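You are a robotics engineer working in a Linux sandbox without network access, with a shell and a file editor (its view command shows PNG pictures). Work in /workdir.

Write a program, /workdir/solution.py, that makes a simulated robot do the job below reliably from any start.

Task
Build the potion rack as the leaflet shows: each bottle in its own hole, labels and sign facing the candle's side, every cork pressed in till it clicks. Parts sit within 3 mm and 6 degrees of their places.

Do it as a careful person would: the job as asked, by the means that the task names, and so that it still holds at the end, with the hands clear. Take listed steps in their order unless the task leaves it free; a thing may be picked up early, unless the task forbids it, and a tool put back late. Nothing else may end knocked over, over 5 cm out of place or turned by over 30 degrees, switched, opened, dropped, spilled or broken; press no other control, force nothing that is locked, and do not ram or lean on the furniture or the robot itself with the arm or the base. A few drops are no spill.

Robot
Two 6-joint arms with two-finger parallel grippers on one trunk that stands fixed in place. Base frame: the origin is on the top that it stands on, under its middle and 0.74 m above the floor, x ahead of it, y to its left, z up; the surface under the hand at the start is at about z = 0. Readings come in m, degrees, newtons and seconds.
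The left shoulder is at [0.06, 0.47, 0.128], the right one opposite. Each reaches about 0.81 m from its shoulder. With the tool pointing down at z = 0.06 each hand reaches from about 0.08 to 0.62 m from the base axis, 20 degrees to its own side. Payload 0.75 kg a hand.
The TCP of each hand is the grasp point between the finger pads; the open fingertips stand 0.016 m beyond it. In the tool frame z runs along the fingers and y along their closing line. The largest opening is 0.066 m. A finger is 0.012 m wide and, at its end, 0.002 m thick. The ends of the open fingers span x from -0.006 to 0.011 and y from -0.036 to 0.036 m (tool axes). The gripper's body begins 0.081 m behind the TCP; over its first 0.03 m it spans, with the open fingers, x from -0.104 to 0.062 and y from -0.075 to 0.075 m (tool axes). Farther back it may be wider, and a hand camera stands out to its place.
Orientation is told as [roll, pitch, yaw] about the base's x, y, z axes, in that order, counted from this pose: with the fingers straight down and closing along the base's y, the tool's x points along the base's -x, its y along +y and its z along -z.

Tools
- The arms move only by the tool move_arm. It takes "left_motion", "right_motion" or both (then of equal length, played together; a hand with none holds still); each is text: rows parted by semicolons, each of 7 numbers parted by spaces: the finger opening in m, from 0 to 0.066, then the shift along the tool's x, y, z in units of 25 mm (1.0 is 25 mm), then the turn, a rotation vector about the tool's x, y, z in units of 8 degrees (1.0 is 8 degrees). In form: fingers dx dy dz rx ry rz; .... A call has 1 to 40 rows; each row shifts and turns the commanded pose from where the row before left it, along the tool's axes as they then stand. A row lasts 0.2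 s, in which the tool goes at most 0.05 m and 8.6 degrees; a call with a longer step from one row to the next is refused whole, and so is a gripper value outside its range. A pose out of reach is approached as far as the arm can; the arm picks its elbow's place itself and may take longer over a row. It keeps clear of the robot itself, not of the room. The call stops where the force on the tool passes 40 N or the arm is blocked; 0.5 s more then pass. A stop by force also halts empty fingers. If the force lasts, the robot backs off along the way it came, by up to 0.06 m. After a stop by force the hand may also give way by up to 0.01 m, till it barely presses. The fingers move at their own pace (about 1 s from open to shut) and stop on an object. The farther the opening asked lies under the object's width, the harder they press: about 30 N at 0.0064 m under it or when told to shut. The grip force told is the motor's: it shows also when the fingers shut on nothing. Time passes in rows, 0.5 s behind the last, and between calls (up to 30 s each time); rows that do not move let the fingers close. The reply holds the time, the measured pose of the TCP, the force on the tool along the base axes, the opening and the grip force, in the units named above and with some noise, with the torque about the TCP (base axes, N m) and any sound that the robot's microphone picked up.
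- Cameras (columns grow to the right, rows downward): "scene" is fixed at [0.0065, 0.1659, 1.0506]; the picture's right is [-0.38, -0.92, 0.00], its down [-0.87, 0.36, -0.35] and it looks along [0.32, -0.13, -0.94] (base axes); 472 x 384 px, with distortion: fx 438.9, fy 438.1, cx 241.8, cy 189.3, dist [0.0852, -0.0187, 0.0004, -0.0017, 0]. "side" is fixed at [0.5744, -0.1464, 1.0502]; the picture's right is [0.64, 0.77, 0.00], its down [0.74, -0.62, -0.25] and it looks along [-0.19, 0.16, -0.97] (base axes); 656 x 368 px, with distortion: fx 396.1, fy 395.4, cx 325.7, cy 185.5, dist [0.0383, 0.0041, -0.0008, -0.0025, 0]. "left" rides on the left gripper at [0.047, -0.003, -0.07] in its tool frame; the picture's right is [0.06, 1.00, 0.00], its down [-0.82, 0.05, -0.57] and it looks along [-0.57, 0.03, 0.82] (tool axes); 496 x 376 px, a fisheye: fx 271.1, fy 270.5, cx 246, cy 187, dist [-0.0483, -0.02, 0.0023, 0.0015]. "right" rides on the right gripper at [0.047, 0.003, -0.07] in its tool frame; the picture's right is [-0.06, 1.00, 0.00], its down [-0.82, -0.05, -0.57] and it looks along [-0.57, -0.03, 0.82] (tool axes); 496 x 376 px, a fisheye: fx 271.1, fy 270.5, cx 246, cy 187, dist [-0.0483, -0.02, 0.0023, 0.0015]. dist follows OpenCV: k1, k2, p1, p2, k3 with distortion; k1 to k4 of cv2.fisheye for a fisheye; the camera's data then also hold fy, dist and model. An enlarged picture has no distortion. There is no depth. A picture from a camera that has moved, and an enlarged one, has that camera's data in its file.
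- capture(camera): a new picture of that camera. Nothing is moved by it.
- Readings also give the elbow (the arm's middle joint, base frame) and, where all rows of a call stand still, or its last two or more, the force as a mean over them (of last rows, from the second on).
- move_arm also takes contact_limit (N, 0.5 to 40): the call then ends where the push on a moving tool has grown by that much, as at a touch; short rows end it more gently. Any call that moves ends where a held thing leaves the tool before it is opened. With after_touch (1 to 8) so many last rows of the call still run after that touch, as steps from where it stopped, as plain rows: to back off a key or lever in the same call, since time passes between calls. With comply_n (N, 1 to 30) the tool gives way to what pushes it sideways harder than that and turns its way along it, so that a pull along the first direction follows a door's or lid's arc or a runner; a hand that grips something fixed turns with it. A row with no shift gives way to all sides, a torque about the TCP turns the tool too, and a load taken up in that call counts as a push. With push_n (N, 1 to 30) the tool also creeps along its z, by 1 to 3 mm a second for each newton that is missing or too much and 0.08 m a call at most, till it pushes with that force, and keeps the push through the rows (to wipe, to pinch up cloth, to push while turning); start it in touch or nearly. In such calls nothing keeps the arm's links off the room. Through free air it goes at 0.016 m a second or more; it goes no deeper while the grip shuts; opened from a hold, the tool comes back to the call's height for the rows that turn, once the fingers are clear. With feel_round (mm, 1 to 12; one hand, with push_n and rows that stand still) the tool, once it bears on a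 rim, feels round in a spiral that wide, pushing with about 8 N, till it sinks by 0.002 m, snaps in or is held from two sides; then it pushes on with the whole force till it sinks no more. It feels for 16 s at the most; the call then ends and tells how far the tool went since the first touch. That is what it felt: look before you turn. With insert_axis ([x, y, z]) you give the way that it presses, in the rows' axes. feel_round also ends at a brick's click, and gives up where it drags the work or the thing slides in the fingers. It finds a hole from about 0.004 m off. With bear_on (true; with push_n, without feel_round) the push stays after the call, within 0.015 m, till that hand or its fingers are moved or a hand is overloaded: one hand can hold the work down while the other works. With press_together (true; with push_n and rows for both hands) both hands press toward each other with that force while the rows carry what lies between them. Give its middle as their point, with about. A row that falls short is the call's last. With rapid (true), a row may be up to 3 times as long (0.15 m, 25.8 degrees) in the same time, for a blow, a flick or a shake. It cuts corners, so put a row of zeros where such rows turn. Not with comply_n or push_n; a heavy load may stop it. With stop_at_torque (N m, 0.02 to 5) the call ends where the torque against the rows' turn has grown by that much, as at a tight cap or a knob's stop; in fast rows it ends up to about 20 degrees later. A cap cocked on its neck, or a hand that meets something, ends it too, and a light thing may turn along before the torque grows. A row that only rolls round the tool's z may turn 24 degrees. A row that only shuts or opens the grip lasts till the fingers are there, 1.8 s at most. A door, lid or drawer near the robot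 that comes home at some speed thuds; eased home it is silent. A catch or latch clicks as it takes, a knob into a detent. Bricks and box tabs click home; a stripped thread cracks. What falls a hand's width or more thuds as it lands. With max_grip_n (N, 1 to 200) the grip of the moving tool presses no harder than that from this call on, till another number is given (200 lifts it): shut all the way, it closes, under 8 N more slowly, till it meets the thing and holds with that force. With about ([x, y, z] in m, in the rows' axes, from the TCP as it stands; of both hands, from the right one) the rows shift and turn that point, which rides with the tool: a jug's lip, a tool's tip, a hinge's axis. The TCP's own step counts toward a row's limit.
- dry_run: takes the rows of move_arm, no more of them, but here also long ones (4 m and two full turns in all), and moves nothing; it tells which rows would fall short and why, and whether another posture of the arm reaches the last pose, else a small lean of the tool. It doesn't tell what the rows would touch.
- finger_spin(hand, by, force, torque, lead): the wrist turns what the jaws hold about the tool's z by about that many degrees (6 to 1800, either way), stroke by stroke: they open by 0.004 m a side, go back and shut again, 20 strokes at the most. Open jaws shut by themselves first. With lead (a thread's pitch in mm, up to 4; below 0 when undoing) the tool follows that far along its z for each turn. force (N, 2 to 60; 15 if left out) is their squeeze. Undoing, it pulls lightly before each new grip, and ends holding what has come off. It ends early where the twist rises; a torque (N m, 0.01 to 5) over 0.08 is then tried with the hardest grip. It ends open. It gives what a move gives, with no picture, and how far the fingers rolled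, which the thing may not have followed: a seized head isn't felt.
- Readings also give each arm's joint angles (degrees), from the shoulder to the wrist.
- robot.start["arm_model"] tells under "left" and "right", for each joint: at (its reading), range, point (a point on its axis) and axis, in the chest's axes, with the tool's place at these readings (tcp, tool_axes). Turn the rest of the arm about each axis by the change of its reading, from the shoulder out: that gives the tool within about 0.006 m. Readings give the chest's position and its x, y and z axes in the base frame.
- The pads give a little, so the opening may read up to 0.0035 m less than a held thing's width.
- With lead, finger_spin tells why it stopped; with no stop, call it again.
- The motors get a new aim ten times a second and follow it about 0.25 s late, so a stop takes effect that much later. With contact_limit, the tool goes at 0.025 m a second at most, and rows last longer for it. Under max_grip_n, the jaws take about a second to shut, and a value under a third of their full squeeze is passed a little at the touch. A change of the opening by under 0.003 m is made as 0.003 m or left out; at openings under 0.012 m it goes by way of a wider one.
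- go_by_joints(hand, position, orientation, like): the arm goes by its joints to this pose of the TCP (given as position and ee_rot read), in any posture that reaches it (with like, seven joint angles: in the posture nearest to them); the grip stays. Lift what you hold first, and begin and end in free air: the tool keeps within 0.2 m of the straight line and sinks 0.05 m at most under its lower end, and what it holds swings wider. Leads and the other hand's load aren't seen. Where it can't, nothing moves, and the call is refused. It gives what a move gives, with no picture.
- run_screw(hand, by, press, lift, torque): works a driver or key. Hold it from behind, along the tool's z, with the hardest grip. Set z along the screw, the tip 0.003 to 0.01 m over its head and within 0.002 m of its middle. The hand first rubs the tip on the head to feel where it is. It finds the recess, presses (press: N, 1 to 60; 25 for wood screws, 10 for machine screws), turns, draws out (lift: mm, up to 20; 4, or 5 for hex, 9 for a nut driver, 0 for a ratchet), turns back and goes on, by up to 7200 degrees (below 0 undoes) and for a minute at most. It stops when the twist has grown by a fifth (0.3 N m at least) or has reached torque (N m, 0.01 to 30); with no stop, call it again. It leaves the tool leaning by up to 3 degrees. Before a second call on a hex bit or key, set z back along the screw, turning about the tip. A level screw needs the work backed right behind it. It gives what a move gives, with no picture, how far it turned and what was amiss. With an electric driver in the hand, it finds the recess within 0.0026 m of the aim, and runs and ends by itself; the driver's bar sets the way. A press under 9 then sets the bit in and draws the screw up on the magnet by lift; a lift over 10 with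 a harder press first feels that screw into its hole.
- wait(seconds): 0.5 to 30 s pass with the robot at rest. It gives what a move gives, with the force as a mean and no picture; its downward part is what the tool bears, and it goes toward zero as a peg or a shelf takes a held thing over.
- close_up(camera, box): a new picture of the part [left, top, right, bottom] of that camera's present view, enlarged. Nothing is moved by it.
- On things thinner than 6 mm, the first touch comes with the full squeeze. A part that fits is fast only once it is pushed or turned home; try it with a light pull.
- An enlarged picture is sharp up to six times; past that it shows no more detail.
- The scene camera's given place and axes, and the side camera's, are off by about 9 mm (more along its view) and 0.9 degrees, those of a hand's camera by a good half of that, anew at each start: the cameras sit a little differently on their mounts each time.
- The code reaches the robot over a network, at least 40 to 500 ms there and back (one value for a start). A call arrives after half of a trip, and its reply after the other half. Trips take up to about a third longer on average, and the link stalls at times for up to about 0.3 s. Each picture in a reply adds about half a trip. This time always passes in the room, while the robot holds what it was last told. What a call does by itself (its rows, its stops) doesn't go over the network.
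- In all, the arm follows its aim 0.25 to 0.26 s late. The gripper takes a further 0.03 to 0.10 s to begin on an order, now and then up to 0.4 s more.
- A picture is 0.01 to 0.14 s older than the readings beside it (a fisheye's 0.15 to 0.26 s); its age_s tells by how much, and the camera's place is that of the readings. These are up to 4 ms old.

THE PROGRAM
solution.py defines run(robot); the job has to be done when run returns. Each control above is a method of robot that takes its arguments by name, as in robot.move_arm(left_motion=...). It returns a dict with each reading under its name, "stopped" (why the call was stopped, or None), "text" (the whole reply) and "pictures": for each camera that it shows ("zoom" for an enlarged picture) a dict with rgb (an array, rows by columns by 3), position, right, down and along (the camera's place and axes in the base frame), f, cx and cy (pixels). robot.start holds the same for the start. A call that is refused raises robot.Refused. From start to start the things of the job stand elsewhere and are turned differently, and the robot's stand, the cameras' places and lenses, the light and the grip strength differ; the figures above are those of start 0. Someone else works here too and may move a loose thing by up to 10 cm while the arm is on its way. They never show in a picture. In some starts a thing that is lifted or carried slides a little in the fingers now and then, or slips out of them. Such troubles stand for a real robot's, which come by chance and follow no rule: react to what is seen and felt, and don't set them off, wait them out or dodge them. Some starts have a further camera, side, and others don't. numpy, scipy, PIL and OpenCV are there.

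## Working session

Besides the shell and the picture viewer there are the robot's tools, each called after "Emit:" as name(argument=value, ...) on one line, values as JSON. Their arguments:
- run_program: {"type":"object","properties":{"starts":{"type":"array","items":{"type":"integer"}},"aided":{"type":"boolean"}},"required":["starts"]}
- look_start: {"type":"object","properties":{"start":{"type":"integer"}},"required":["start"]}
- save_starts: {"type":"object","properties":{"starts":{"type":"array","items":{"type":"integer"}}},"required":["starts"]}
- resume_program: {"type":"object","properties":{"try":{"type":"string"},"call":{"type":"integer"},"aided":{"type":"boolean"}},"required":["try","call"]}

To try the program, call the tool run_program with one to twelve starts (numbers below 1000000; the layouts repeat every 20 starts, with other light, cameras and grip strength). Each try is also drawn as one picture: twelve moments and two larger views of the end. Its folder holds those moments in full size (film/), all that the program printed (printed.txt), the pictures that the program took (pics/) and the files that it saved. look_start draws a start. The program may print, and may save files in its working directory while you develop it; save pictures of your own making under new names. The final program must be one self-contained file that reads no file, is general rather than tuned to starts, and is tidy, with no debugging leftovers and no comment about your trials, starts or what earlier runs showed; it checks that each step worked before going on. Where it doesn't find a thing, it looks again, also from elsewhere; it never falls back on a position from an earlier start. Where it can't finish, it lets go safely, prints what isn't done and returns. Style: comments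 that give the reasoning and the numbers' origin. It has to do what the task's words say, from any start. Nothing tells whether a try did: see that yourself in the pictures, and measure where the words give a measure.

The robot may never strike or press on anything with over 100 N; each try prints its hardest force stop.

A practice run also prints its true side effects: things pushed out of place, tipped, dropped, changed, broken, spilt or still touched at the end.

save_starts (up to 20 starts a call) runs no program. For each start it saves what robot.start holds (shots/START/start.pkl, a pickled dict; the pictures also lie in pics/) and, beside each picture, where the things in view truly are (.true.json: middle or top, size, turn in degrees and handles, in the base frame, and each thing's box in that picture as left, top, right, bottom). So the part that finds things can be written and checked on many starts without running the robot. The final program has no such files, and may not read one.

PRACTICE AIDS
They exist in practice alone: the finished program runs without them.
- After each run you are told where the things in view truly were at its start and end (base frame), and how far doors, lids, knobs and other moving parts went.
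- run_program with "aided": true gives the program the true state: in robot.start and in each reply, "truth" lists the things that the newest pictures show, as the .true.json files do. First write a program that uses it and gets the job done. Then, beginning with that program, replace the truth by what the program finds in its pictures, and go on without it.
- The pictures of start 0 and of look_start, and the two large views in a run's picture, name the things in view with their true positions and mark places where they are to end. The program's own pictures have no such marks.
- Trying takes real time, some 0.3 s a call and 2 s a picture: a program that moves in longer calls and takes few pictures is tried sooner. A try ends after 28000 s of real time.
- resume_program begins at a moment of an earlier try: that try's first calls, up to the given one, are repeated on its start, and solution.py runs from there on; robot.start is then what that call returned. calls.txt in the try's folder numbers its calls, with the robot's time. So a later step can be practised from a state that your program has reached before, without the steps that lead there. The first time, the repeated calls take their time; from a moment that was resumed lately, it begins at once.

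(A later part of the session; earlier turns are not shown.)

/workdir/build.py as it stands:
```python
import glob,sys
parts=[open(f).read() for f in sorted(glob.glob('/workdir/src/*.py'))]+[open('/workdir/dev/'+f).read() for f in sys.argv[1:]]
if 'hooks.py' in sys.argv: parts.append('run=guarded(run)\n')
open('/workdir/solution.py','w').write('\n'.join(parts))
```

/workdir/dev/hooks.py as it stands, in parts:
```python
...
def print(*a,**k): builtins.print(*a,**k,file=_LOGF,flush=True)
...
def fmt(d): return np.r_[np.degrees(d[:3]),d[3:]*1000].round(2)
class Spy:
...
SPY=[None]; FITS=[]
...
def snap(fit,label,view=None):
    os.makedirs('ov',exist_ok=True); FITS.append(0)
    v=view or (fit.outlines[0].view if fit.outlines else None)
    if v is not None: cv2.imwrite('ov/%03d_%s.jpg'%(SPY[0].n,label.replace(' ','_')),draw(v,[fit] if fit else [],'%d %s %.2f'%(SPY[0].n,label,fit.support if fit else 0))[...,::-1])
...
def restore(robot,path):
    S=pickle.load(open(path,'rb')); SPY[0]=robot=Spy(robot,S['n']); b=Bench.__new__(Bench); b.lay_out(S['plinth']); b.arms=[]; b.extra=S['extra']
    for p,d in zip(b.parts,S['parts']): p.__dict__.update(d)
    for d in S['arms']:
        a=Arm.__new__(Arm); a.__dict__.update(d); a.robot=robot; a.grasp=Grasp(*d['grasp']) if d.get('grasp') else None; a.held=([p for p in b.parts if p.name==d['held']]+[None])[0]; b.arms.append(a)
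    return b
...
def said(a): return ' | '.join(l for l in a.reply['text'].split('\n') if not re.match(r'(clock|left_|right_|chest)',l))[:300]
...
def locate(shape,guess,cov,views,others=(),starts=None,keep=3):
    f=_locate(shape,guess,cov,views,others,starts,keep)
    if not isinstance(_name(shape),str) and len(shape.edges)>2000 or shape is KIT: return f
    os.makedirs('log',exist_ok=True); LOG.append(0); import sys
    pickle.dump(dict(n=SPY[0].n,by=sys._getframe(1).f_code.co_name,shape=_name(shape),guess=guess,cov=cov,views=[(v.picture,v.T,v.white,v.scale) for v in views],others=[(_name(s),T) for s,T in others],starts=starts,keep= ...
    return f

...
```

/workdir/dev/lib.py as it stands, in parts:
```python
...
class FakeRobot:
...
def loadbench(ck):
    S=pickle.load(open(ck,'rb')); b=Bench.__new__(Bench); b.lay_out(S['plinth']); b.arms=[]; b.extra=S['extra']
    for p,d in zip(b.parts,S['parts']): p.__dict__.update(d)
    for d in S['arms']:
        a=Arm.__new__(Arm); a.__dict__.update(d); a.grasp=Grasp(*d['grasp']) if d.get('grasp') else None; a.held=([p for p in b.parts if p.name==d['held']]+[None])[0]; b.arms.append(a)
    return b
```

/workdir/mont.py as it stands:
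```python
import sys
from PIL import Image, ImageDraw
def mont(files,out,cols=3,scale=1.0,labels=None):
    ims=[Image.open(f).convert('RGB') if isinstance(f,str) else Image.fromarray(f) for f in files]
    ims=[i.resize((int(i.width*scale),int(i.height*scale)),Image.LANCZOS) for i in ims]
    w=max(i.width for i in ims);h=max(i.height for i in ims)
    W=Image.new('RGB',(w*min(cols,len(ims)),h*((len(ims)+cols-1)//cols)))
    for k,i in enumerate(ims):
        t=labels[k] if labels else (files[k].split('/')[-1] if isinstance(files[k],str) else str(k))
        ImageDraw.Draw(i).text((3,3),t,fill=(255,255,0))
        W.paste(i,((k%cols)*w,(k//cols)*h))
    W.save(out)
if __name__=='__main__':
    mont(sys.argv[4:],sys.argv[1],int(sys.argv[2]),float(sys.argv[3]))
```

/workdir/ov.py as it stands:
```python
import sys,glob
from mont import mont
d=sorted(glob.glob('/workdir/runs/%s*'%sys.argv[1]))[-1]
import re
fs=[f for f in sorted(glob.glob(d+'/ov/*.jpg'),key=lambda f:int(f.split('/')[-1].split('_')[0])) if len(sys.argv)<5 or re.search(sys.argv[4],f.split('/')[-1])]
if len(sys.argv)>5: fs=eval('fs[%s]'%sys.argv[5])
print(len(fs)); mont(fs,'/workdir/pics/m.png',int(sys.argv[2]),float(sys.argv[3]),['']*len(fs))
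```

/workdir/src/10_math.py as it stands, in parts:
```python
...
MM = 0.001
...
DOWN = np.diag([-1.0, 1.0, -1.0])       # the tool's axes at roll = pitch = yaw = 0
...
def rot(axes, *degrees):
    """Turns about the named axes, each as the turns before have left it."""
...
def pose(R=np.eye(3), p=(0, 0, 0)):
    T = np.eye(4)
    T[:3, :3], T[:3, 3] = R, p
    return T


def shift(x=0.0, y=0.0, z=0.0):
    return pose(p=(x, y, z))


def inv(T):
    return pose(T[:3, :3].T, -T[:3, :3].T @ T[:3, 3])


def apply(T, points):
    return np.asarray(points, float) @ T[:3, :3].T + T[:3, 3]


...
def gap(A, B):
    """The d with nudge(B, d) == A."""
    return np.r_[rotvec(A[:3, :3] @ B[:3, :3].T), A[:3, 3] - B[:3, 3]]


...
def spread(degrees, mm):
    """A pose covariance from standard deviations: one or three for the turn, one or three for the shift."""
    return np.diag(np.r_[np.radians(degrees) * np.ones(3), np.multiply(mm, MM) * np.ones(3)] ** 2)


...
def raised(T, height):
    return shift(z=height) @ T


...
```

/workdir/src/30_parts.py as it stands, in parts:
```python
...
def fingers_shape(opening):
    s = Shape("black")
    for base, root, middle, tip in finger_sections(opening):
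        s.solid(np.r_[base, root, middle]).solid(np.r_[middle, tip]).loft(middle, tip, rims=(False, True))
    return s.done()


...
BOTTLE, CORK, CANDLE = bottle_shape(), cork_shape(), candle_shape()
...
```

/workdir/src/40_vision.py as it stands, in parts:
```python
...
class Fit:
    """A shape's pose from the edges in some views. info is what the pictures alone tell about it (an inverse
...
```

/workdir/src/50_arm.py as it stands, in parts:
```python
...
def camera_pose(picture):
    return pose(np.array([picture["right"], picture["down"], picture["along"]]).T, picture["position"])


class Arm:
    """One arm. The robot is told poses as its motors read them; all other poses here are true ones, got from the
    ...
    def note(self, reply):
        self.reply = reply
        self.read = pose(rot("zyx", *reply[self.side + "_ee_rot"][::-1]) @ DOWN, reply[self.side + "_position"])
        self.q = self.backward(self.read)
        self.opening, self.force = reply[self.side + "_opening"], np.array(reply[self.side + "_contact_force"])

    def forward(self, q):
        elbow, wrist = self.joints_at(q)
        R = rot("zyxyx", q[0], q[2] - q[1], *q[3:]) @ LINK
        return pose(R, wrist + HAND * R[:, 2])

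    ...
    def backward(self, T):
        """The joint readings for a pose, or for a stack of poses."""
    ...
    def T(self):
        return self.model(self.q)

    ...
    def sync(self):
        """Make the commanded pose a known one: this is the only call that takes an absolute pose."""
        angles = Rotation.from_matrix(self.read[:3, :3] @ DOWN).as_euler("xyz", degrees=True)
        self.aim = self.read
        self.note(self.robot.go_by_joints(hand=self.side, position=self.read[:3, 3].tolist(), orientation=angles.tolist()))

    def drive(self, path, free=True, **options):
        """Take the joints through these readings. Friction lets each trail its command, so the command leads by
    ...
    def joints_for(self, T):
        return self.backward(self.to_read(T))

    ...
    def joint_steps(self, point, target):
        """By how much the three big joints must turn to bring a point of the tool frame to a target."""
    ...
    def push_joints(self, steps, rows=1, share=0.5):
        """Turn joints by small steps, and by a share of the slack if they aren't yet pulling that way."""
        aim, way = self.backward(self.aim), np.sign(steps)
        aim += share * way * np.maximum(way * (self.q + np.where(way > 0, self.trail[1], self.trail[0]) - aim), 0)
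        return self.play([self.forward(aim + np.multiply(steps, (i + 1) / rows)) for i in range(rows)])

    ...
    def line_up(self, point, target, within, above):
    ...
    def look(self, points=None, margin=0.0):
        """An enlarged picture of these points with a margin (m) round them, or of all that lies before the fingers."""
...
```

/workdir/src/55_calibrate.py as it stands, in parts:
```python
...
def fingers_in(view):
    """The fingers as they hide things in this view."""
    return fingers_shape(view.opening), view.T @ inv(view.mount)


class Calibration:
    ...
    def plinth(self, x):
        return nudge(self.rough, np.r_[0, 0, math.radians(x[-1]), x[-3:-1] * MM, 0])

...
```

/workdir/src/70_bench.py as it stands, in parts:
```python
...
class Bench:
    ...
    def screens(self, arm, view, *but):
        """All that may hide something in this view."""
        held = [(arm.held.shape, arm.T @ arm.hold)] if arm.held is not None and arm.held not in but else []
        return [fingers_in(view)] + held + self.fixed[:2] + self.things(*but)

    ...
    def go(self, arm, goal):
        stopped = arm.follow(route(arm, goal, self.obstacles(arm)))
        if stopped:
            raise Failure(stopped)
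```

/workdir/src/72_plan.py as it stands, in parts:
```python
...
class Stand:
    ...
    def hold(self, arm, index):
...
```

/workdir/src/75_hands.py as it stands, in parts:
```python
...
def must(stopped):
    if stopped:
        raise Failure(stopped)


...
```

View /workdir/pics/m.png

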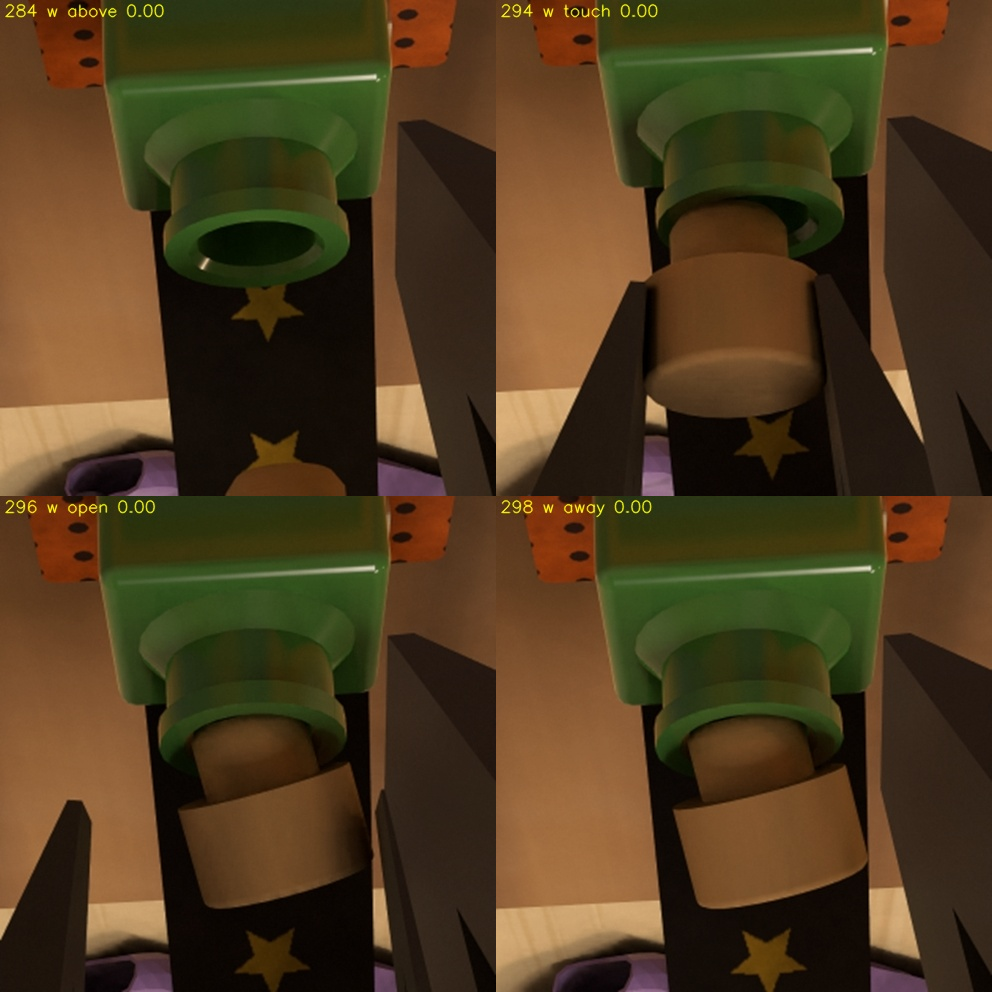

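```bash
cd /workdir/dev && cat > e6.py <<'E'
def run(robot):
    b=restore(robot,'/workdir/runs/046_start16/ck_cork1w.pkl'); p=b.parts[7]; arm=b.arms[1]; w=b.arms[0]; goal=b.extra; host=b.parts[3]
    mouth=raised(goal,p.kind.entry); pt=mouth[:3,3]; H=shift(*(goal[:3,3]-(b.plinth@p.place)[:3,3]))@host.T
    def meas(l):
        v=arm.look(np.r_[apply(H,BOTTLE.points),apply(arm.T@arm.hold,CORK.points)],.004)
        f=Fit(BOTTLE,H,spread(.1,[2,2,.1]),[v],b.screens(arm,v,host),widest=10); snap(f,'o '+l)
        C=arm.T@arm.hold; kin=(C[:3,3]-pt)*1000; own=(C[:3,3]-apply(f.T,(0,0,.066)))*1000
        v=w.look([pt],.03); fb=locate(BOTTLE,H,spread(.3,[2,2,.2]),[v],[fingers_in(v),(CORK,C)]); d=shift(*(fb.T[:3,3]-H[:3,3]))
        fc=locate(CORK,d@C,spread(.3,[2,1,1]),[v],[fingers_in(v),(fingers_shape(arm.opening),d@arm.T)]); snap(fc,'w '+l)
        print(l,'kin',kin.round(2),'own-kin',(own-kin).round(2),round(f.support,2),'wit-kin',((fc.T[:3,3]-apply(fb.T,(0,0,.066)))*1000-kin).round(2),round(fb.support,2),round(fc.support,2),'q',arm.q.round(2),'lag',(arm.backward(arm.aim)-arm.q).round(2))
    meas('top')
    q = arm.joints_for(raised(mouth,.008) @ inv(arm.hold)); arm.drive([arm.q + (q - arm.q) * t for t in (0.25, 0.5, 0.75, 1)]); meas('low')
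    for j,s in ((0,.5),(0,.5),(0,-.3),(0,-.3),(0,-.5),(0,-.5),(0,.3),(0,.3),(2,.6),(2,-.6),(2,-.6),(2,.6),(3,1),(3,-1),(3,-1),(3,1),(4,1),(4,-1),(4,-1),(4,1),(1,.5),(1,-.5)):
        arm.push_joints(np.eye(6)[j]*s,2,1.0); meas('j%d%+.1f'%(j,s))
E
cd .. && python build.py hooks.py e6.py
```

```text
(no output)
```

Emit:
resume_program(try="046_start16", call=284)

```text
start 16: the program ran to its end; ended at 700 s after 71 calls; force stops 0; side effects: po cork2 is still touched; picture: runs/047_start16/film.png
truly, at the start (base frame, m): rack end middle [0.46, 0.275, 0.069], turned -90.0 degrees; rack end middle [0.46, -0.305, 0.069], turned -90.0 degrees; holed shelf middle [0.237, -0.015, 0.018], turned -90.0 degrees; potion bottle middle [0.283, 0.253, 0.041], turned 16.0 degrees; potion bottle middle [0.418, -0.256, 0.041], turned -20.0 degrees; potion bottle middle [0.541, 0.271, 0.033], turned 88.0 degrees; potion bottle middle [0.246, -0.391, 0.033], turned -10.0 degrees; potions sign middle [0.47, -0.015, 0.027], turned -90.0 degrees; resin candle middle [0.285, -0.205, 0.038], turned 3.0 degrees; cork stopper middle [0.351, 0.354, 0.01], turned -100.0 degrees; cork stopper middle [0.197, -0.332, 0.018], turned -117.0 degrees; cork stopper middle [0.452, 0.241, 0.018], turned 100.0 degrees; cork stopper middle [0.497, -0.382, 0.01], turned 94.0 degrees; potion rack plinth middle [0.335, -0.015, 0.015], turned -90.0 degrees; potion project board middle [0.355, -0.015, 0.008], turned -90.0 degrees; potion leaflet middle [0.616, -0.015, 0.133], turned -90.0 degrees
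truly, at the end (base frame, m): rack end middle [0.347, 0.084, 0.074], turned -90.0 degrees; rack end middle [0.347, -0.112, 0.074], turned -90.0 degrees; holed shelf middle [0.348, -0.015, 0.041], turned -90.0 degrees; potion bottle middle [0.348, 0.054, 0.054], turned -90.0 degrees; potion bottle middle [0.418, -0.256, 0.041], turned -20.0 degrees; potion bottle middle [0.541, 0.271, 0.033], turned 88.0 degrees; potion bottle middle [0.246, -0.391, 0.033], turned -10.0 degrees; potions sign middle [0.47, -0.015, 0.027], turned -90.0 degrees; resin candle middle [0.285, -0.205, 0.038], turned 3.0 degrees; cork stopper middle [0.351, 0.354, 0.01], turned -100.0 degrees; cork stopper middle [0.197, -0.332, 0.018], turned -117.0 degrees; cork stopper middle [0.358, 0.057, 0.098], turned 84.0 degrees; cork stopper middle [0.497, -0.382, 0.01], turned 94.0 degrees; potion rack plinth middle [0.335, -0.015, 0.015], turned -90.0 degrees; potion project board middle [0.355, -0.015, 0.008], turned -90.0 degrees; potion leaflet middle [0.616, -0.015, 0.133], turned -90.0 degrees
```

```bash
cd /workdir && cat runs/047_start16/log.txt | cut -c1-300 | head -70
```

```text
top kin [-1.71  1.31 25.03] own-kin [-0.07 -0.01  0.01] 0.73 wit-kin [ 0.2   0.3  -0.04] 0.75 0.83 q [ -52.47   54.17   62.79   -5.76   74.06 -143.62] lag [-0.44  0.32 -0.6   0.3   0.25 -0.57]
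low kin [1.26 1.23 5.34] own-kin [-0.01  0.09  0.02] 0.97 wit-kin [0.37 0.32 0.04] 0.74 0.89 q [ -52.03   52.06   63.08   -6.21   73.05 -142.95] lag [-0.31  0.51 -0.49  0.08  0.05 -0.42]
j0+0.5 kin [5.87 3.81 5.09] own-kin [-0.12  0.49  0.01] 0.84 wit-kin [0.22 0.39 0.18] 0.7 0.91 q [ -51.45   51.98   63.     -6.19   73.   -142.92] lag [-0.13  0.59 -0.4   0.06  0.1  -0.44]
j0+0.5 kin [10.56  7.08  5.04] own-kin [-0.19 -0.    0.01] 0.77 wit-kin [0.06 0.07 0.09] 0.76 0.9 q [ -50.8    51.98   63.01   -6.2    72.95 -142.82] lag [-0.19  0.59 -0.42  0.07  0.15 -0.55]
j0-0.3 kin [9.67 6.55 4.57] own-kin [-0.17  0.03  0.02] 0.81 wit-kin [0.08 0.07 0.26] 0.77 0.89 q [ -50.92   51.95   63.05   -6.2    72.92 -142.84] lag [-0.45  0.62 -0.46  0.07  0.18 -0.52]
j0-0.3 kin [7.34 4.92 4.41] own-kin [-0.06  0.11  0.01] 0.81 wit-kin [0.17 0.03 0.17] 0.72 0.91 q [ -51.24   51.94   63.06   -6.19   72.92 -142.95] lag [-0.43  0.63 -0.47  0.06  0.18 -0.42]
j0-0.5 kin [4.44 2.56 4.11] own-kin [-0.34  0.32  0.01] 0.8 wit-kin [-0.    0.31  0.27] 0.79 0.9 q [ -51.66   51.88   63.02   -6.2    72.9  -142.93] lag [-0.51  0.69 -0.43  0.07  0.2  -0.44]
j0-0.5 kin [ 0.1  -0.53  4.14] own-kin [0.29 0.34 0.01] 0.93 wit-kin [0.01 0.34 0.09] 0.77 0.84 q [ -52.26   51.86   62.98   -6.19   72.94 -142.97] lag [-0.41  0.71 -0.39  0.06  0.16 -0.39]
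j0+0.3 kin [3.3  1.83 4.23] own-kin [-0.14 -0.08  0.  ] 0.94 wit-kin [0.14 0.03 0.08] 0.8 0.89 q [ -51.82   51.88   63.     -6.18   72.94 -142.95] lag [-0.19  0.69 -0.41  0.05  0.16 -0.41]
j0+0.3 kin [6.56 3.99 3.93] own-kin [-0.31  0.19  0.01] 0.81 wit-kin [0.01 0.03 0.24] 0.75 0.92 q [ -51.38   51.83   62.97   -6.19   72.94 -142.94] lag [-0.19  0.74 -0.38  0.06  0.16 -0.42]
j2+0.6 kin [5.65 5.33 2.17] own-kin [-0.16  0.01  0.02] 0.82 wit-kin [0.13 0.11 0.19] 0.76 0.89 q [ -51.37   51.85   63.32   -6.15   72.92 -142.97] lag [-0.19  0.72 -0.13  0.02  0.18 -0.39]
j2-0.6 kin [7.67 2.95 5.81] own-kin [-0.28  0.2   0.01] 0.81 wit-kin [0.08 0.16 0.16] 0.76 0.9 q [ -51.36   51.8    62.59   -6.17   73.02 -142.96] lag [-0.2   0.77 -0.7   0.04  0.08 -0.41]
j2-0.6 kin [9.37 0.58 9.98] own-kin [-0.14  0.13  0.02] 0.84 wit-kin [ 0.21  0.85 -0.04] 0.79 0.86 q [ -51.39   51.77   61.77   -6.14   73.27 -143.  ] lag [-0.18  0.8  -0.61  0.01 -0.17 -0.37]
j2+0.6 kin [9.36 0.76 8.78] own-kin [-0.13  0.25  0.01] 0.87 wit-kin [ 0.08  0.46 -0.17] 0.77 0.86 q [ -51.37   51.75   61.97   -6.16   73.05 -142.95] lag [-0.2   0.82 -0.09  0.03  0.05 -0.41]
j3+1.0 kin [12.18  3.76  7.7 ] own-kin [-0.16 -0.13  0.01] 0.8 wit-kin [ 0.06  0.5  -0.24] 0.75 0.87 q [ -51.34   51.79   62.16   -5.14   72.97 -142.9 ] lag [-0.23  0.78 -0.27  0.21  0.13 -0.47]
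j3-1.0 kin [9.1  1.03 7.81] own-kin [-0.01  0.45  0.02] 0.86 wit-kin [0.04 0.46 0.  ] 0.74 0.9 q [ -51.35   51.71   62.09   -6.23   73.   -143.  ] lag [-0.22  0.86 -0.21  0.01  0.1  -0.36]
j3-1.0 kin [ 6.23 -1.25  8.26] own-kin [-0.03  0.14  0.  ] 0.93 wit-kin [0.23 0.24 0.01] 0.74 0.92 q [ -51.34   51.72   62.11   -7.21   73.01 -143.04] lag [-0.22  0.85 -0.23 -0.08  0.09 -0.32]
j3+1.0 kin [9.61 1.7  7.33] own-kin [-0.08  0.13  0.02] 0.83 wit-kin [0.19 0.15 0.25] 0.76 0.9 q [ -51.26   51.71   62.17   -6.2    72.97 -143.03] lag [-0.3   0.86 -0.29  0.22  0.13 -0.33]
j4+1.0 kin [7.9  3.8  6.77] own-kin [-0.25  0.23  0.03] 0.79 wit-kin [0.05 0.3  0.3 ] 0.76 0.93 q [ -51.25   51.65   62.12   -6.21   73.72 -143.01] lag [-0.31  0.92 -0.24  0.22  0.38 -0.35]
j4-1.0 kin [9.86 1.79 7.05] own-kin [-0.17  0.32  0.02] 0.81 wit-kin [0.11 0.19 0.19] 0.77 0.9 q [ -51.24   51.64   62.11   -6.2    73.02 -142.9 ] lag [-0.33  0.93 -0.23  0.21 -0.14 -0.46]
j4-1.0 kin [12.19 -0.77  7.29] own-kin [-0.45  0.67  0.01] 0.71 wit-kin [0.01 0.31 0.2 ] 0.74 0.9 q [ -51.23   51.61   62.1    -6.2    72.13 -142.9 ] lag [-0.33  0.96 -0.22  0.21 -0.26 -0.46]
j4+1.0 kin [9.74 2.15 6.71] own-kin [-0.17  0.32  0.02] 0.79 wit-kin [0.   0.26 0.17] 0.76 0.89 q [ -51.23   51.61   62.12   -6.18   73.09 -142.93] lag [-0.33  0.96 -0.23  0.19  0.09 -0.44]
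j1+0.5 kin [9.04 2.75 6.91] own-kin [-0.02  0.31  0.02] 0.82 wit-kin [0.2  0.16 0.26] 0.76 0.9 q [ -51.25   51.64   62.1    -6.17   73.35 -142.9 ] lag [-0.32  2.56 -0.22  0.19 -0.16 -0.46]
j1-0.5 kin [9.3  3.08 1.53] own-kin [-0.27  0.19  0.02] 0.78 wit-kin [-0.01  0.13  0.09] 0.77 0.91 q [ -51.2    51.07   62.17   -6.17   73.2  -142.89] lag [-0.36  0.26 -0.28  0.18 -0.02 -0.48]
```

```bash
cd /workdir/dev && python - <<'E'
s=open('e6.py').read()
i=s.index("    meas('top')")
s=s[:i]+'''    tip=arm.hold[:3,3]
    q = arm.joints_for(mouth @ inv(arm.hold)) + (0, 1.2, 0, 0, 0, 0)
    must(arm.drive([arm.q + (q - arm.q) * t for t in (0.25, 0.5, 0.75, 1)]))
    arm.line_up(tip, mouth[:3, 3], 0.4 * MM, 2.5 * MM); meas('lined')
    lever=np.linalg.norm(arm.joint_steps(tip, mouth[:3, 3])[1][:, 1])
    for i in range(9):
        arm.push_joints([0, -2 * MM / lever, 0, 0, 0, 0], 2); print('      reply',fmt(gap(arm.T@arm.hold,mouth))[3:],arm.force,said(arm)[:100]); meas('d%d'%i)
'''
open('e6.py','w').write(s)
E
cd .. && python build.py hooks.py e6.py
```

```text
(no output)
```

Emit:
resume_program(try="046_start16", call=284)

```text
start 16: the program ran to its end; ended at 674 s after 34 calls; force stops 0; side effects: po end0 is still touched; po cork2 is still touched; picture: runs/048_start16/film.png
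truly, at the start (base frame, m): rack end middle [0.46, 0.275, 0.069], turned -90.0 degrees; rack end middle [0.46, -0.305, 0.069], turned -90.0 degrees; holed shelf middle [0.237, -0.015, 0.018], turned -90.0 degrees; potion bottle middle [0.283, 0.253, 0.041], turned 16.0 degrees; potion bottle middle [0.418, -0.256, 0.041], turned -20.0 degrees; potion bottle middle [0.541, 0.271, 0.033], turned 88.0 degrees; potion bottle middle [0.246, -0.391, 0.033], turned -10.0 degrees; potions sign middle [0.47, -0.015, 0.027], turned -90.0 degrees; resin candle middle [0.285, -0.205, 0.038], turned 3.0 degrees; cork stopper middle [0.351, 0.354, 0.01], turned -100.0 degrees; cork stopper middle [0.197, -0.332, 0.018], turned -117.0 degrees; cork stopper middle [0.452, 0.241, 0.018], turned 100.0 degrees; cork stopper middle [0.497, -0.382, 0.01], turned 94.0 degrees; potion rack plinth middle [0.335, -0.015, 0.015], turned -90.0 degrees; potion project board middle [0.355, -0.015, 0.008], turned -90.0 degrees; potion leaflet middle [0.616, -0.015, 0.133], turned -90.0 degrees
truly, at the end (base frame, m): rack end middle [0.348, 0.079, 0.074], turned -90.0 degrees; rack end middle [0.347, -0.114, 0.074], turned -90.0 degrees; holed shelf middle [0.348, -0.017, 0.041], turned -90.0 degrees; potion bottle middle [0.349, 0.052, 0.054], turned -90.0 degrees; potion bottle middle [0.418, -0.256, 0.041], turned -20.0 degrees; potion bottle middle [0.541, 0.271, 0.033], turned 88.0 degrees; potion bottle middle [0.246, -0.391, 0.033], turned -10.0 degrees; potions sign middle [0.47, -0.015, 0.027], turned -90.0 degrees; resin candle middle [0.285, -0.205, 0.038], turned 3.0 degrees; cork stopper middle [0.351, 0.354, 0.01], turned -100.0 degrees; cork stopper middle [0.197, -0.332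, 0.018], turned -117.0 degrees; cork stopper middle [0.351, 0.051, 0.096], turned 83.0 degrees; cork stopper middle [0.497, -0.382, 0.01], turned 94.0 degrees; potion rack plinth middle [0.335, -0.015, 0.014], turned -90.0 degrees; potion project board middle [0.355, -0.015, 0.008], turned -90.0 degrees; potion leaflet middle [0.616, -0.015, 0.133], turned -90.0 degrees
```

```bash
cd /workdir && cat runs/048_start16/log.txt | sed 's/left joints allow.*//' | cut -c1-300 | head -70; python ov.py 048 5 0.4 '_w_'
```

```text
lined kin [ 1.77 -0.91  0.89] own-kin [-0.09  0.02  0.01] 0.87 wit-kin [0.16 0.18 0.23] 0.92 0.89 q [ -52.16   51.91   63.75   -6.18   71.65 -142.96] lag [-0.41  0.47 -0.32 -0.    0.11 -0.23]
      reply [-0.51 -0.17 -0.6 ] [-1.9  1.4  3.5] 
d0 kin [ 1.47 -0.91 -0.76] own-kin [ 0.05 -0.27  0.01] 0.98 wit-kin [0.37 0.08 0.58] 0.9 0.88 q [ -52.2    51.78   63.84   -6.16   71.56 -142.95] lag [-0.37  0.21 -0.41 -0.03  0.19 -0.24]
      reply [-0.46 -0.43 -0.6 ] [-4.5  6.4  3. ] 
d1 kin [ 1.56 -1.17 -0.7 ] own-kin [ 0.02 -0.04  0.01] 1.0 wit-kin [0.31 0.18 0.58] 0.87 0.83 q [ -52.2    51.64   63.59   -6.16   71.78 -142.95] lag [-0.37  0.09 -0.16 -0.02 -0.03 -0.23]
      reply [-0.37 -0.83 -0.3 ] [0.  2.3 7.8] 
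d2 kin [ 1.99 -1.17 -0.4 ] own-kin [-0.38 -0.05  0.  ] 0.98 wit-kin [-0.14  0.12  0.31] 0.92 0.8 q [ -52.17   51.61   63.48   -6.15   71.86 -142.91] lag [-0.4  -0.1  -0.05 -0.03 -0.1  -0.28]
      reply [-0.23 -1.03 -0.4 ] [-2.8  4.6  7.4] 
d3 kin [ 2.03 -1.43 -0.42] own-kin [-0.41  0.19  0.  ] 0.98 wit-kin [-0.17  0.44  0.28] 0.85 0.86 q [ -52.18   51.59   63.46   -6.16   71.81 -142.92] lag [-0.39 -0.31 -0.03 -0.03 -0.06 -0.27]
      reply [-0.23 -1.22 -0.4 ] [-0.6  1.2  9.9] 
d4 kin [ 2.14 -1.63 -0.42] own-kin [-0.53  0.37  0.  ] 0.98 wit-kin [-0.3   0.29  0.43] 0.91 0.82 q [ -52.19   51.54   63.39   -6.16   71.84 -142.92] lag [-0.39 -0.49  0.04 -0.02 -0.08 -0.27]
      reply [ 0.28 -1.57 -0.69] [ 0.8  1.7 12.2] 
d5 kin [ 2.39 -2.25 -0.49] own-kin [-0.7   0.91  0.  ] 0.95 wit-kin [-0.53  0.67  0.55] 0.91 0.82 q [ -52.21   51.53   63.4    -6.17   71.66 -142.93] lag [-0.37 -0.71  0.04 -0.02  0.1  -0.26]
      reply [ 0.43 -1.91 -0.78] [-1.2  3.6 12.9] 
d6 kin [ 2.44 -2.58 -0.53] own-kin [-0.75  1.25  0.01] 0.95 wit-kin [-0.57  0.82  0.67] 0.92 0.83 q [ -52.22   51.53   63.4    -6.19   71.57 -142.93] lag [-0.36 -0.93  0.03  0.01  0.18 -0.25]
      reply [ 0.28 -2.11 -0.78] [-2.4  4.4 12.9] 
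d7 kin [ 2.38 -2.7  -0.52] own-kin [-0.7   1.36  0.  ] 0.93 wit-kin [-0.49  0.98  0.56] 0.85 0.79 q [ -52.21   51.51   63.37   -6.22   71.6  -142.93] lag [-0.36 -1.13  0.06  0.04  0.16 -0.25]
      reply [ 0.08 -2.21 -0.58] [-0.6  2.  15.3] 
d8 kin [ 2.42 -2.83 -0.53] own-kin [-0.77 -0.04  0.  ] 0.9 wit-kin [-0.55  1.03  0.62] 0.9 0.79 q [ -52.2    51.48   63.33   -6.26   71.61 -142.94] lag [-0.37 -1.33  0.1   0.08  0.14 -0.25]
10
```

View /workdir/pics/m.png

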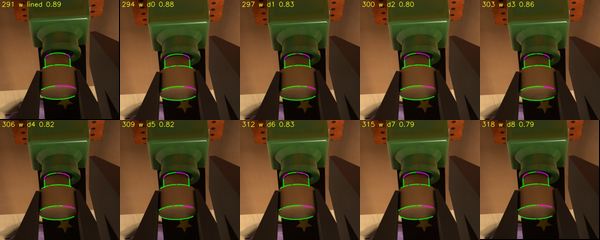

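```bash
cd /workdir/dev && cat > r2.py <<'E'
from lib import *
for s in (0,1,2,16,19):
    st=pickle.load(open('/workdir/shots/%d/start.pkl'%s,'rb'))
    for side in ('left','right'):
        a=Arm(FakeRobot(st),side); print(s,side,a.given_mount[:3,3]*1000,a.given_mount[:3,2])
b=loadbench('/workdir/runs/046_start16/ck_cork1w.pkl')
for a in b.arms: print(a.side,a.given_mount[:3,3]*1000,a.given_mount[:3,2], a.reply[a.side+'_position'],a.reply[a.side+'_ee_rot'],a.reply[a.side+'_joint angles'],a.backward(a.read),a.q, fmt(gap(a.forward(a.backward(a.read)),a.read)))
print(b.arms[1].reply['text'])
E
python r2.py; tail -5 /workdir/runs/048_start16/calls.txt | cut -c1-300; ls /workdir/runs/048_start16/pics | tail -4
```

```text
0 left [ 48.6659  -2.7912 -69.7732] [-0.5743  0.0337  0.8179]
0 right [ 47.488    3.0418 -70.7059] [-0.574  -0.0345  0.8181]
1 left [ 49.0287  -2.297  -69.8081] [-0.5745  0.0344  0.8178]
1 right [ 47.9883   2.8427 -70.7003] [-0.5747 -0.0341  0.8176]
2 left [ 47.2326  -1.4133 -69.7208] [-0.5736  0.0333  0.8185]
2 right [ 47.3092   3.62   -70.5393] [-0.5749 -0.0356  0.8175]
16 left [ 45.884   -2.1473 -69.9077] [-0.5743  0.033   0.8179]
16 right [ 46.8706   3.0066 -70.6783] [-0.5749 -0.0352  0.8175]
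19 left [ 46.9883  -1.4692 -69.7929] [-0.5746  0.0339  0.8177]
19 right [ 47.2871   3.1425 -70.6084] [-0.5741 -0.036   0.818 ]
right [ 46.8706   3.0066 -70.6783] [-0.5749 -0.0352  0.8175] [0.3524, -0.0368, 0.1335] [-0.2, -32.2, 88.9] [48.4, 18.4, 0.0, 89.3, 26.7, 49.8, -53.8] [ 48.4493  60.4177  78.1841  26.7239  49.7203 -53.7962] [ 48.4101  60.168   77.7936  26.5947  49.9783 -53.712 ] [-0.  0.  0.  0. -0. -0.]
left [ 45.884   -2.1473 -69.9077] [-0.5743  0.033   0.8179] [0.3494, 0.062, 0.1362] [-0.2, 9.1, 92.8] [52.7, 24.1, 0.0, 74.4, 5.2, 73.9, 144.3] [ -52.6659   54.6958   63.1795   -5.1811   73.9492 -144.3779] [ -52.4809   54.3003   62.6363   -5.3217   74.111  -144.1729] [-0. -0. -0.  0. -0. -0.]
clock: 641.3
left_position: [0.3494, 0.062, 0.1362]
left_ee_rot: [-0.2, 9.1, 92.8]
left_contact_force: [0.6, -0.6, 2.8]
left_mean force: [1.03, -1.09, 2.26]
left_wrist_torque: [0.13, 0.07, 0.01]
left_opening: 0.0173
left_gripper_force: 33.0
left_joint angles: [52.7, 24.1, 0.0, 74.4, 5.2, 73.9, 144.3]
left_elbow: [0.1668, 0.3291, 0.3779]
right_position: [0.2769, -0.378, 0.2468]
right_ee_rot: [-2.6, -3.0, -3.0]
right_contact_force: [0.3, 0.4, 0.3]
right_mean force: [0.02, 0.25, 0.17]
right_wrist_torque: [-0.03, 0.02, 0.03]
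right_opening: 0.0307
right_gripper_force: 0.1
right_joint angles: [26.2, -24.2, 0.0, 110.4, -3.7, 92.5, 29.0]
right_elbow: [-0.0009, -0.5, 0.4259]
left joints allow a turn about the tool's z of: [310.0, -30.0]
chest position: [-0.0001, 0.0, 0.1281]
chest axes: [[1.0, 0.0, 0.0], [0.0, 1.0, 0.0], [0.0, 0.0, 1.0]]
314 671.2 s close_up
315 671.6 s close_up
316 673.0 s move_arm
317 673.3 s close_up
318 673.8 s close_up
366_zoom.json
366_zoom.png
367_zoom.json
367_zoom.png
```

```bash
cd /workdir/dev && cat > e12.py <<'E'
def run(robot):
    SPY[0]=robot=Spy(robot); b=Bench(robot)
    for a in b.arms:
        print(a.side,'start',(a.given_mount[:3,3]*1000).round(2),a.given_mount[:3,2].round(4))
        def m(l):
            r=robot.close_up(camera=a.side,box=[100,100,200,200]); M=inv(a.read)@camera_pose(r['pictures']['zoom']); a.note(robot.wait(seconds=.5)); M2=inv(a.read)@camera_pose(r['pictures']['zoom'])
            r2=robot.capture(camera=a.side);  M3=inv(a.read)@camera_pose(r2['pictures'][a.side])
            print(l,fmt(gap(M,a.given_mount)),fmt(gap(M2,a.given_mount)),fmt(gap(M3,a.given_mount)))
            if l=='0': print(list(r),list(r2),r['text'])
        m('0'); a.sync(); b.go(a,a.home); m('home')
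        for yaw,pitch in ((0,-20),(60,0),(90*a.sign,10),(-90*a.sign,-20)):
            b.go(a,pose(rot('zy',yaw,pitch)@DOWN,(0.3,0.15*a.sign,0.2))); m((yaw,pitch))
        b.go(a,a.home)
E
cd .. && python build.py hooks.py e12.py
```

```text
(no output)
```

Emit:
run_program(starts=[16])

```text
start 16: the program ran to its end; ended at 87 s after 50 calls; force stops 0; side effects: none; picture: runs/049_start16/film.png
truly, at the start (base frame, m): rack end middle [0.46, 0.275, 0.069], turned -90.0 degrees; rack end middle [0.46, -0.305, 0.069], turned -90.0 degrees; holed shelf middle [0.237, -0.015, 0.018], turned -90.0 degrees; potion bottle middle [0.283, 0.253, 0.041], turned 16.0 degrees; potion bottle middle [0.418, -0.256, 0.041], turned -20.0 degrees; potion bottle middle [0.541, 0.271, 0.033], turned 88.0 degrees; potion bottle middle [0.246, -0.391, 0.033], turned -10.0 degrees; potions sign middle [0.47, -0.015, 0.027], turned -90.0 degrees; resin candle middle [0.285, -0.205, 0.038], turned 3.0 degrees; cork stopper middle [0.351, 0.354, 0.01], turned -100.0 degrees; cork stopper middle [0.197, -0.332, 0.018], turned -117.0 degrees; cork stopper middle [0.452, 0.241, 0.018], turned 100.0 degrees; cork stopper middle [0.497, -0.382, 0.01], turned 94.0 degrees; potion rack plinth middle [0.335, -0.015, 0.015], turned -90.0 degrees; potion project board middle [0.355, -0.015, 0.008], turned -90.0 degrees; potion leaflet middle [0.616, -0.015, 0.133], turned -90.0 degrees
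truly, at the end (base frame, m): rack end middle [0.46, 0.275, 0.069], turned -90.0 degrees; rack end middle [0.46, -0.305, 0.069], turned -90.0 degrees; holed shelf middle [0.237, -0.015, 0.018], turned -90.0 degrees; potion bottle middle [0.283, 0.253, 0.041], turned 16.0 degrees; potion bottle middle [0.418, -0.256, 0.041], turned -20.0 degrees; potion bottle middle [0.541, 0.271, 0.033], turned 88.0 degrees; potion bottle middle [0.246, -0.391, 0.033], turned -10.0 degrees; potions sign middle [0.47, -0.015, 0.027], turned -90.0 degrees; resin candle middle [0.285, -0.205, 0.038], turned 3.0 degrees; cork stopper middle [0.351, 0.354, 0.01], turned -100.0 degrees; cork stopper middle [0.197, -0.332, 0.018], turned -117.0 degrees; cork stopper middle [0.452, 0.241, 0.018], turned 100.0 degrees; cork stopper middle [0.497, -0.382, 0.01], turned 94.0 degrees; purple t-shirt middle [0.333, 0.479, 0.032], its own corners (two of the hem, then the upper outer ends) [[0.254, 0.475, 0.001], [0.326, 0.483, 0.001], [0.382, 0.381, 0.001], [0.278, 0.556, 0.001]], the middle of its top edge [0.417, 0.457, 0.005], 20% lying open; cotton napkin middle [0.354, -0.488, 0.023], its own corners [[0.36, -0.498, 0.001], [0.314, -0.585, 0.001], [0.379, -0.514, 0.001], [0.401, -0.366, 0.001]], 21% lying open; potion rack plinth middle [0.335, -0.015, 0.015], turned -90.0 degrees
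```

```bash
cd /workdir && cat runs/049_start16/log.txt | cut -c1-400 | head -70
```

```text
right start [ 46.87   3.01 -70.68] [-0.575 -0.035  0.818]
0 [ 0. -0.  0.  0.  0.  0.] [ 0.1  -0.    0.   -0.2  -0.08  0.11] [ 0.03  0.07 -0.01 -0.1   0.02 -0.09]
['stopped', 'text', '3.89 times; it has an f, cx and cy of its own', 'pictures'] ['stopped', 'text', 'taken', 'pictures'] 3.89 times; it has an f, cx and cy of its own
home [ 0.01  0.04  0.09 -0.16  0.44 -0.14] [ 0.01  0.05 -0.01 -0.36  0.56 -0.34] [ 0.02  0.05  0.01 -0.16  0.46 -0.14]
(0, -20) [ 0.01  0.02  0.01 -0.32  0.62  0.14] [ 0.11  0.02  0.01 -0.09  0.25  0.49] [ 0.03 -0.03  0.02 -0.28  0.55  0.24]
(60, 0) [-0.02  0.14  0.01 -0.31 -0.68 -0.07] [-0.02  0.14  0.01 -0.21 -0.51  0.03] [-0.03  0.12  0.03 -0.35 -0.55  0.03]
(-90, 10) [-0.09  0.03  0.07  0.69  0.25  0.06] [-0.07  0.03 -0.03  0.89  0.29  0.1 ] [-0.08  0.05 -0.01  0.62  0.28 -0.05]
(90, -20) [ 0.04  0.13  0.07 -0.04 -0.48  0.06] [-0.1   0.13 -0.03 -0.31 -0.82  0.16] [-0.09  0.12 -0.01 -0.13 -0.82  0.09]
left start [ 45.88  -2.15 -69.91] [-0.574  0.033  0.818]
0 [ 0.11 -0.06  0.01 -0.1  -0.2  -0.2 ] [ 0.01  0.04  0.01 -0.02  0.08 -0.07] [ 0.01  0.04  0.01 -0.02  0.08 -0.07]
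['stopped', 'text', '3.89 times; it has an f, cx and cy of its own', 'pictures'] ['stopped', 'text', 'taken', 'pictures'] 3.89 times; it has an f, cx and cy of its own
home [-0.05  0.02  0.02 -0.24  0.01  0.17] [-0.05  0.02  0.02 -0.35 -0.19  0.07] [-0.06  0.02  0.02 -0.14  0.01  0.27]
(0, -20) [-0.01  0.01 -0.02  0.17  0.19  0.61] [-0.11  0.01 -0.02  0.49  0.47  0.92] [-0.04 -0.03 -0.03  0.29  0.07  0.67]
(60, 0) [-0.01  0.06 -0.06 -0.13 -1.77  0.2 ] [-0.01  0.06  0.04 -0.19 -1.42  0.4 ] [ 0.01  0.07  0.03 -0.21 -1.64  0.2 ]
(90, 10) [-0.02  0.12 -0.06  0.39 -2.05  0.12] [-0.04  0.12  0.04  0.59 -1.99  0.16] [-0.04  0.13  0.02  0.4  -1.99  0.13]
(-90, -20) [-0.07 -0.04 -0.    2.42  0.82 -0.17] [-0.07 -0.04 -0.    2.2   0.92 -0.2 ] [-0.07 -0.04 -0.02  2.38  0.82 -0.27]
```

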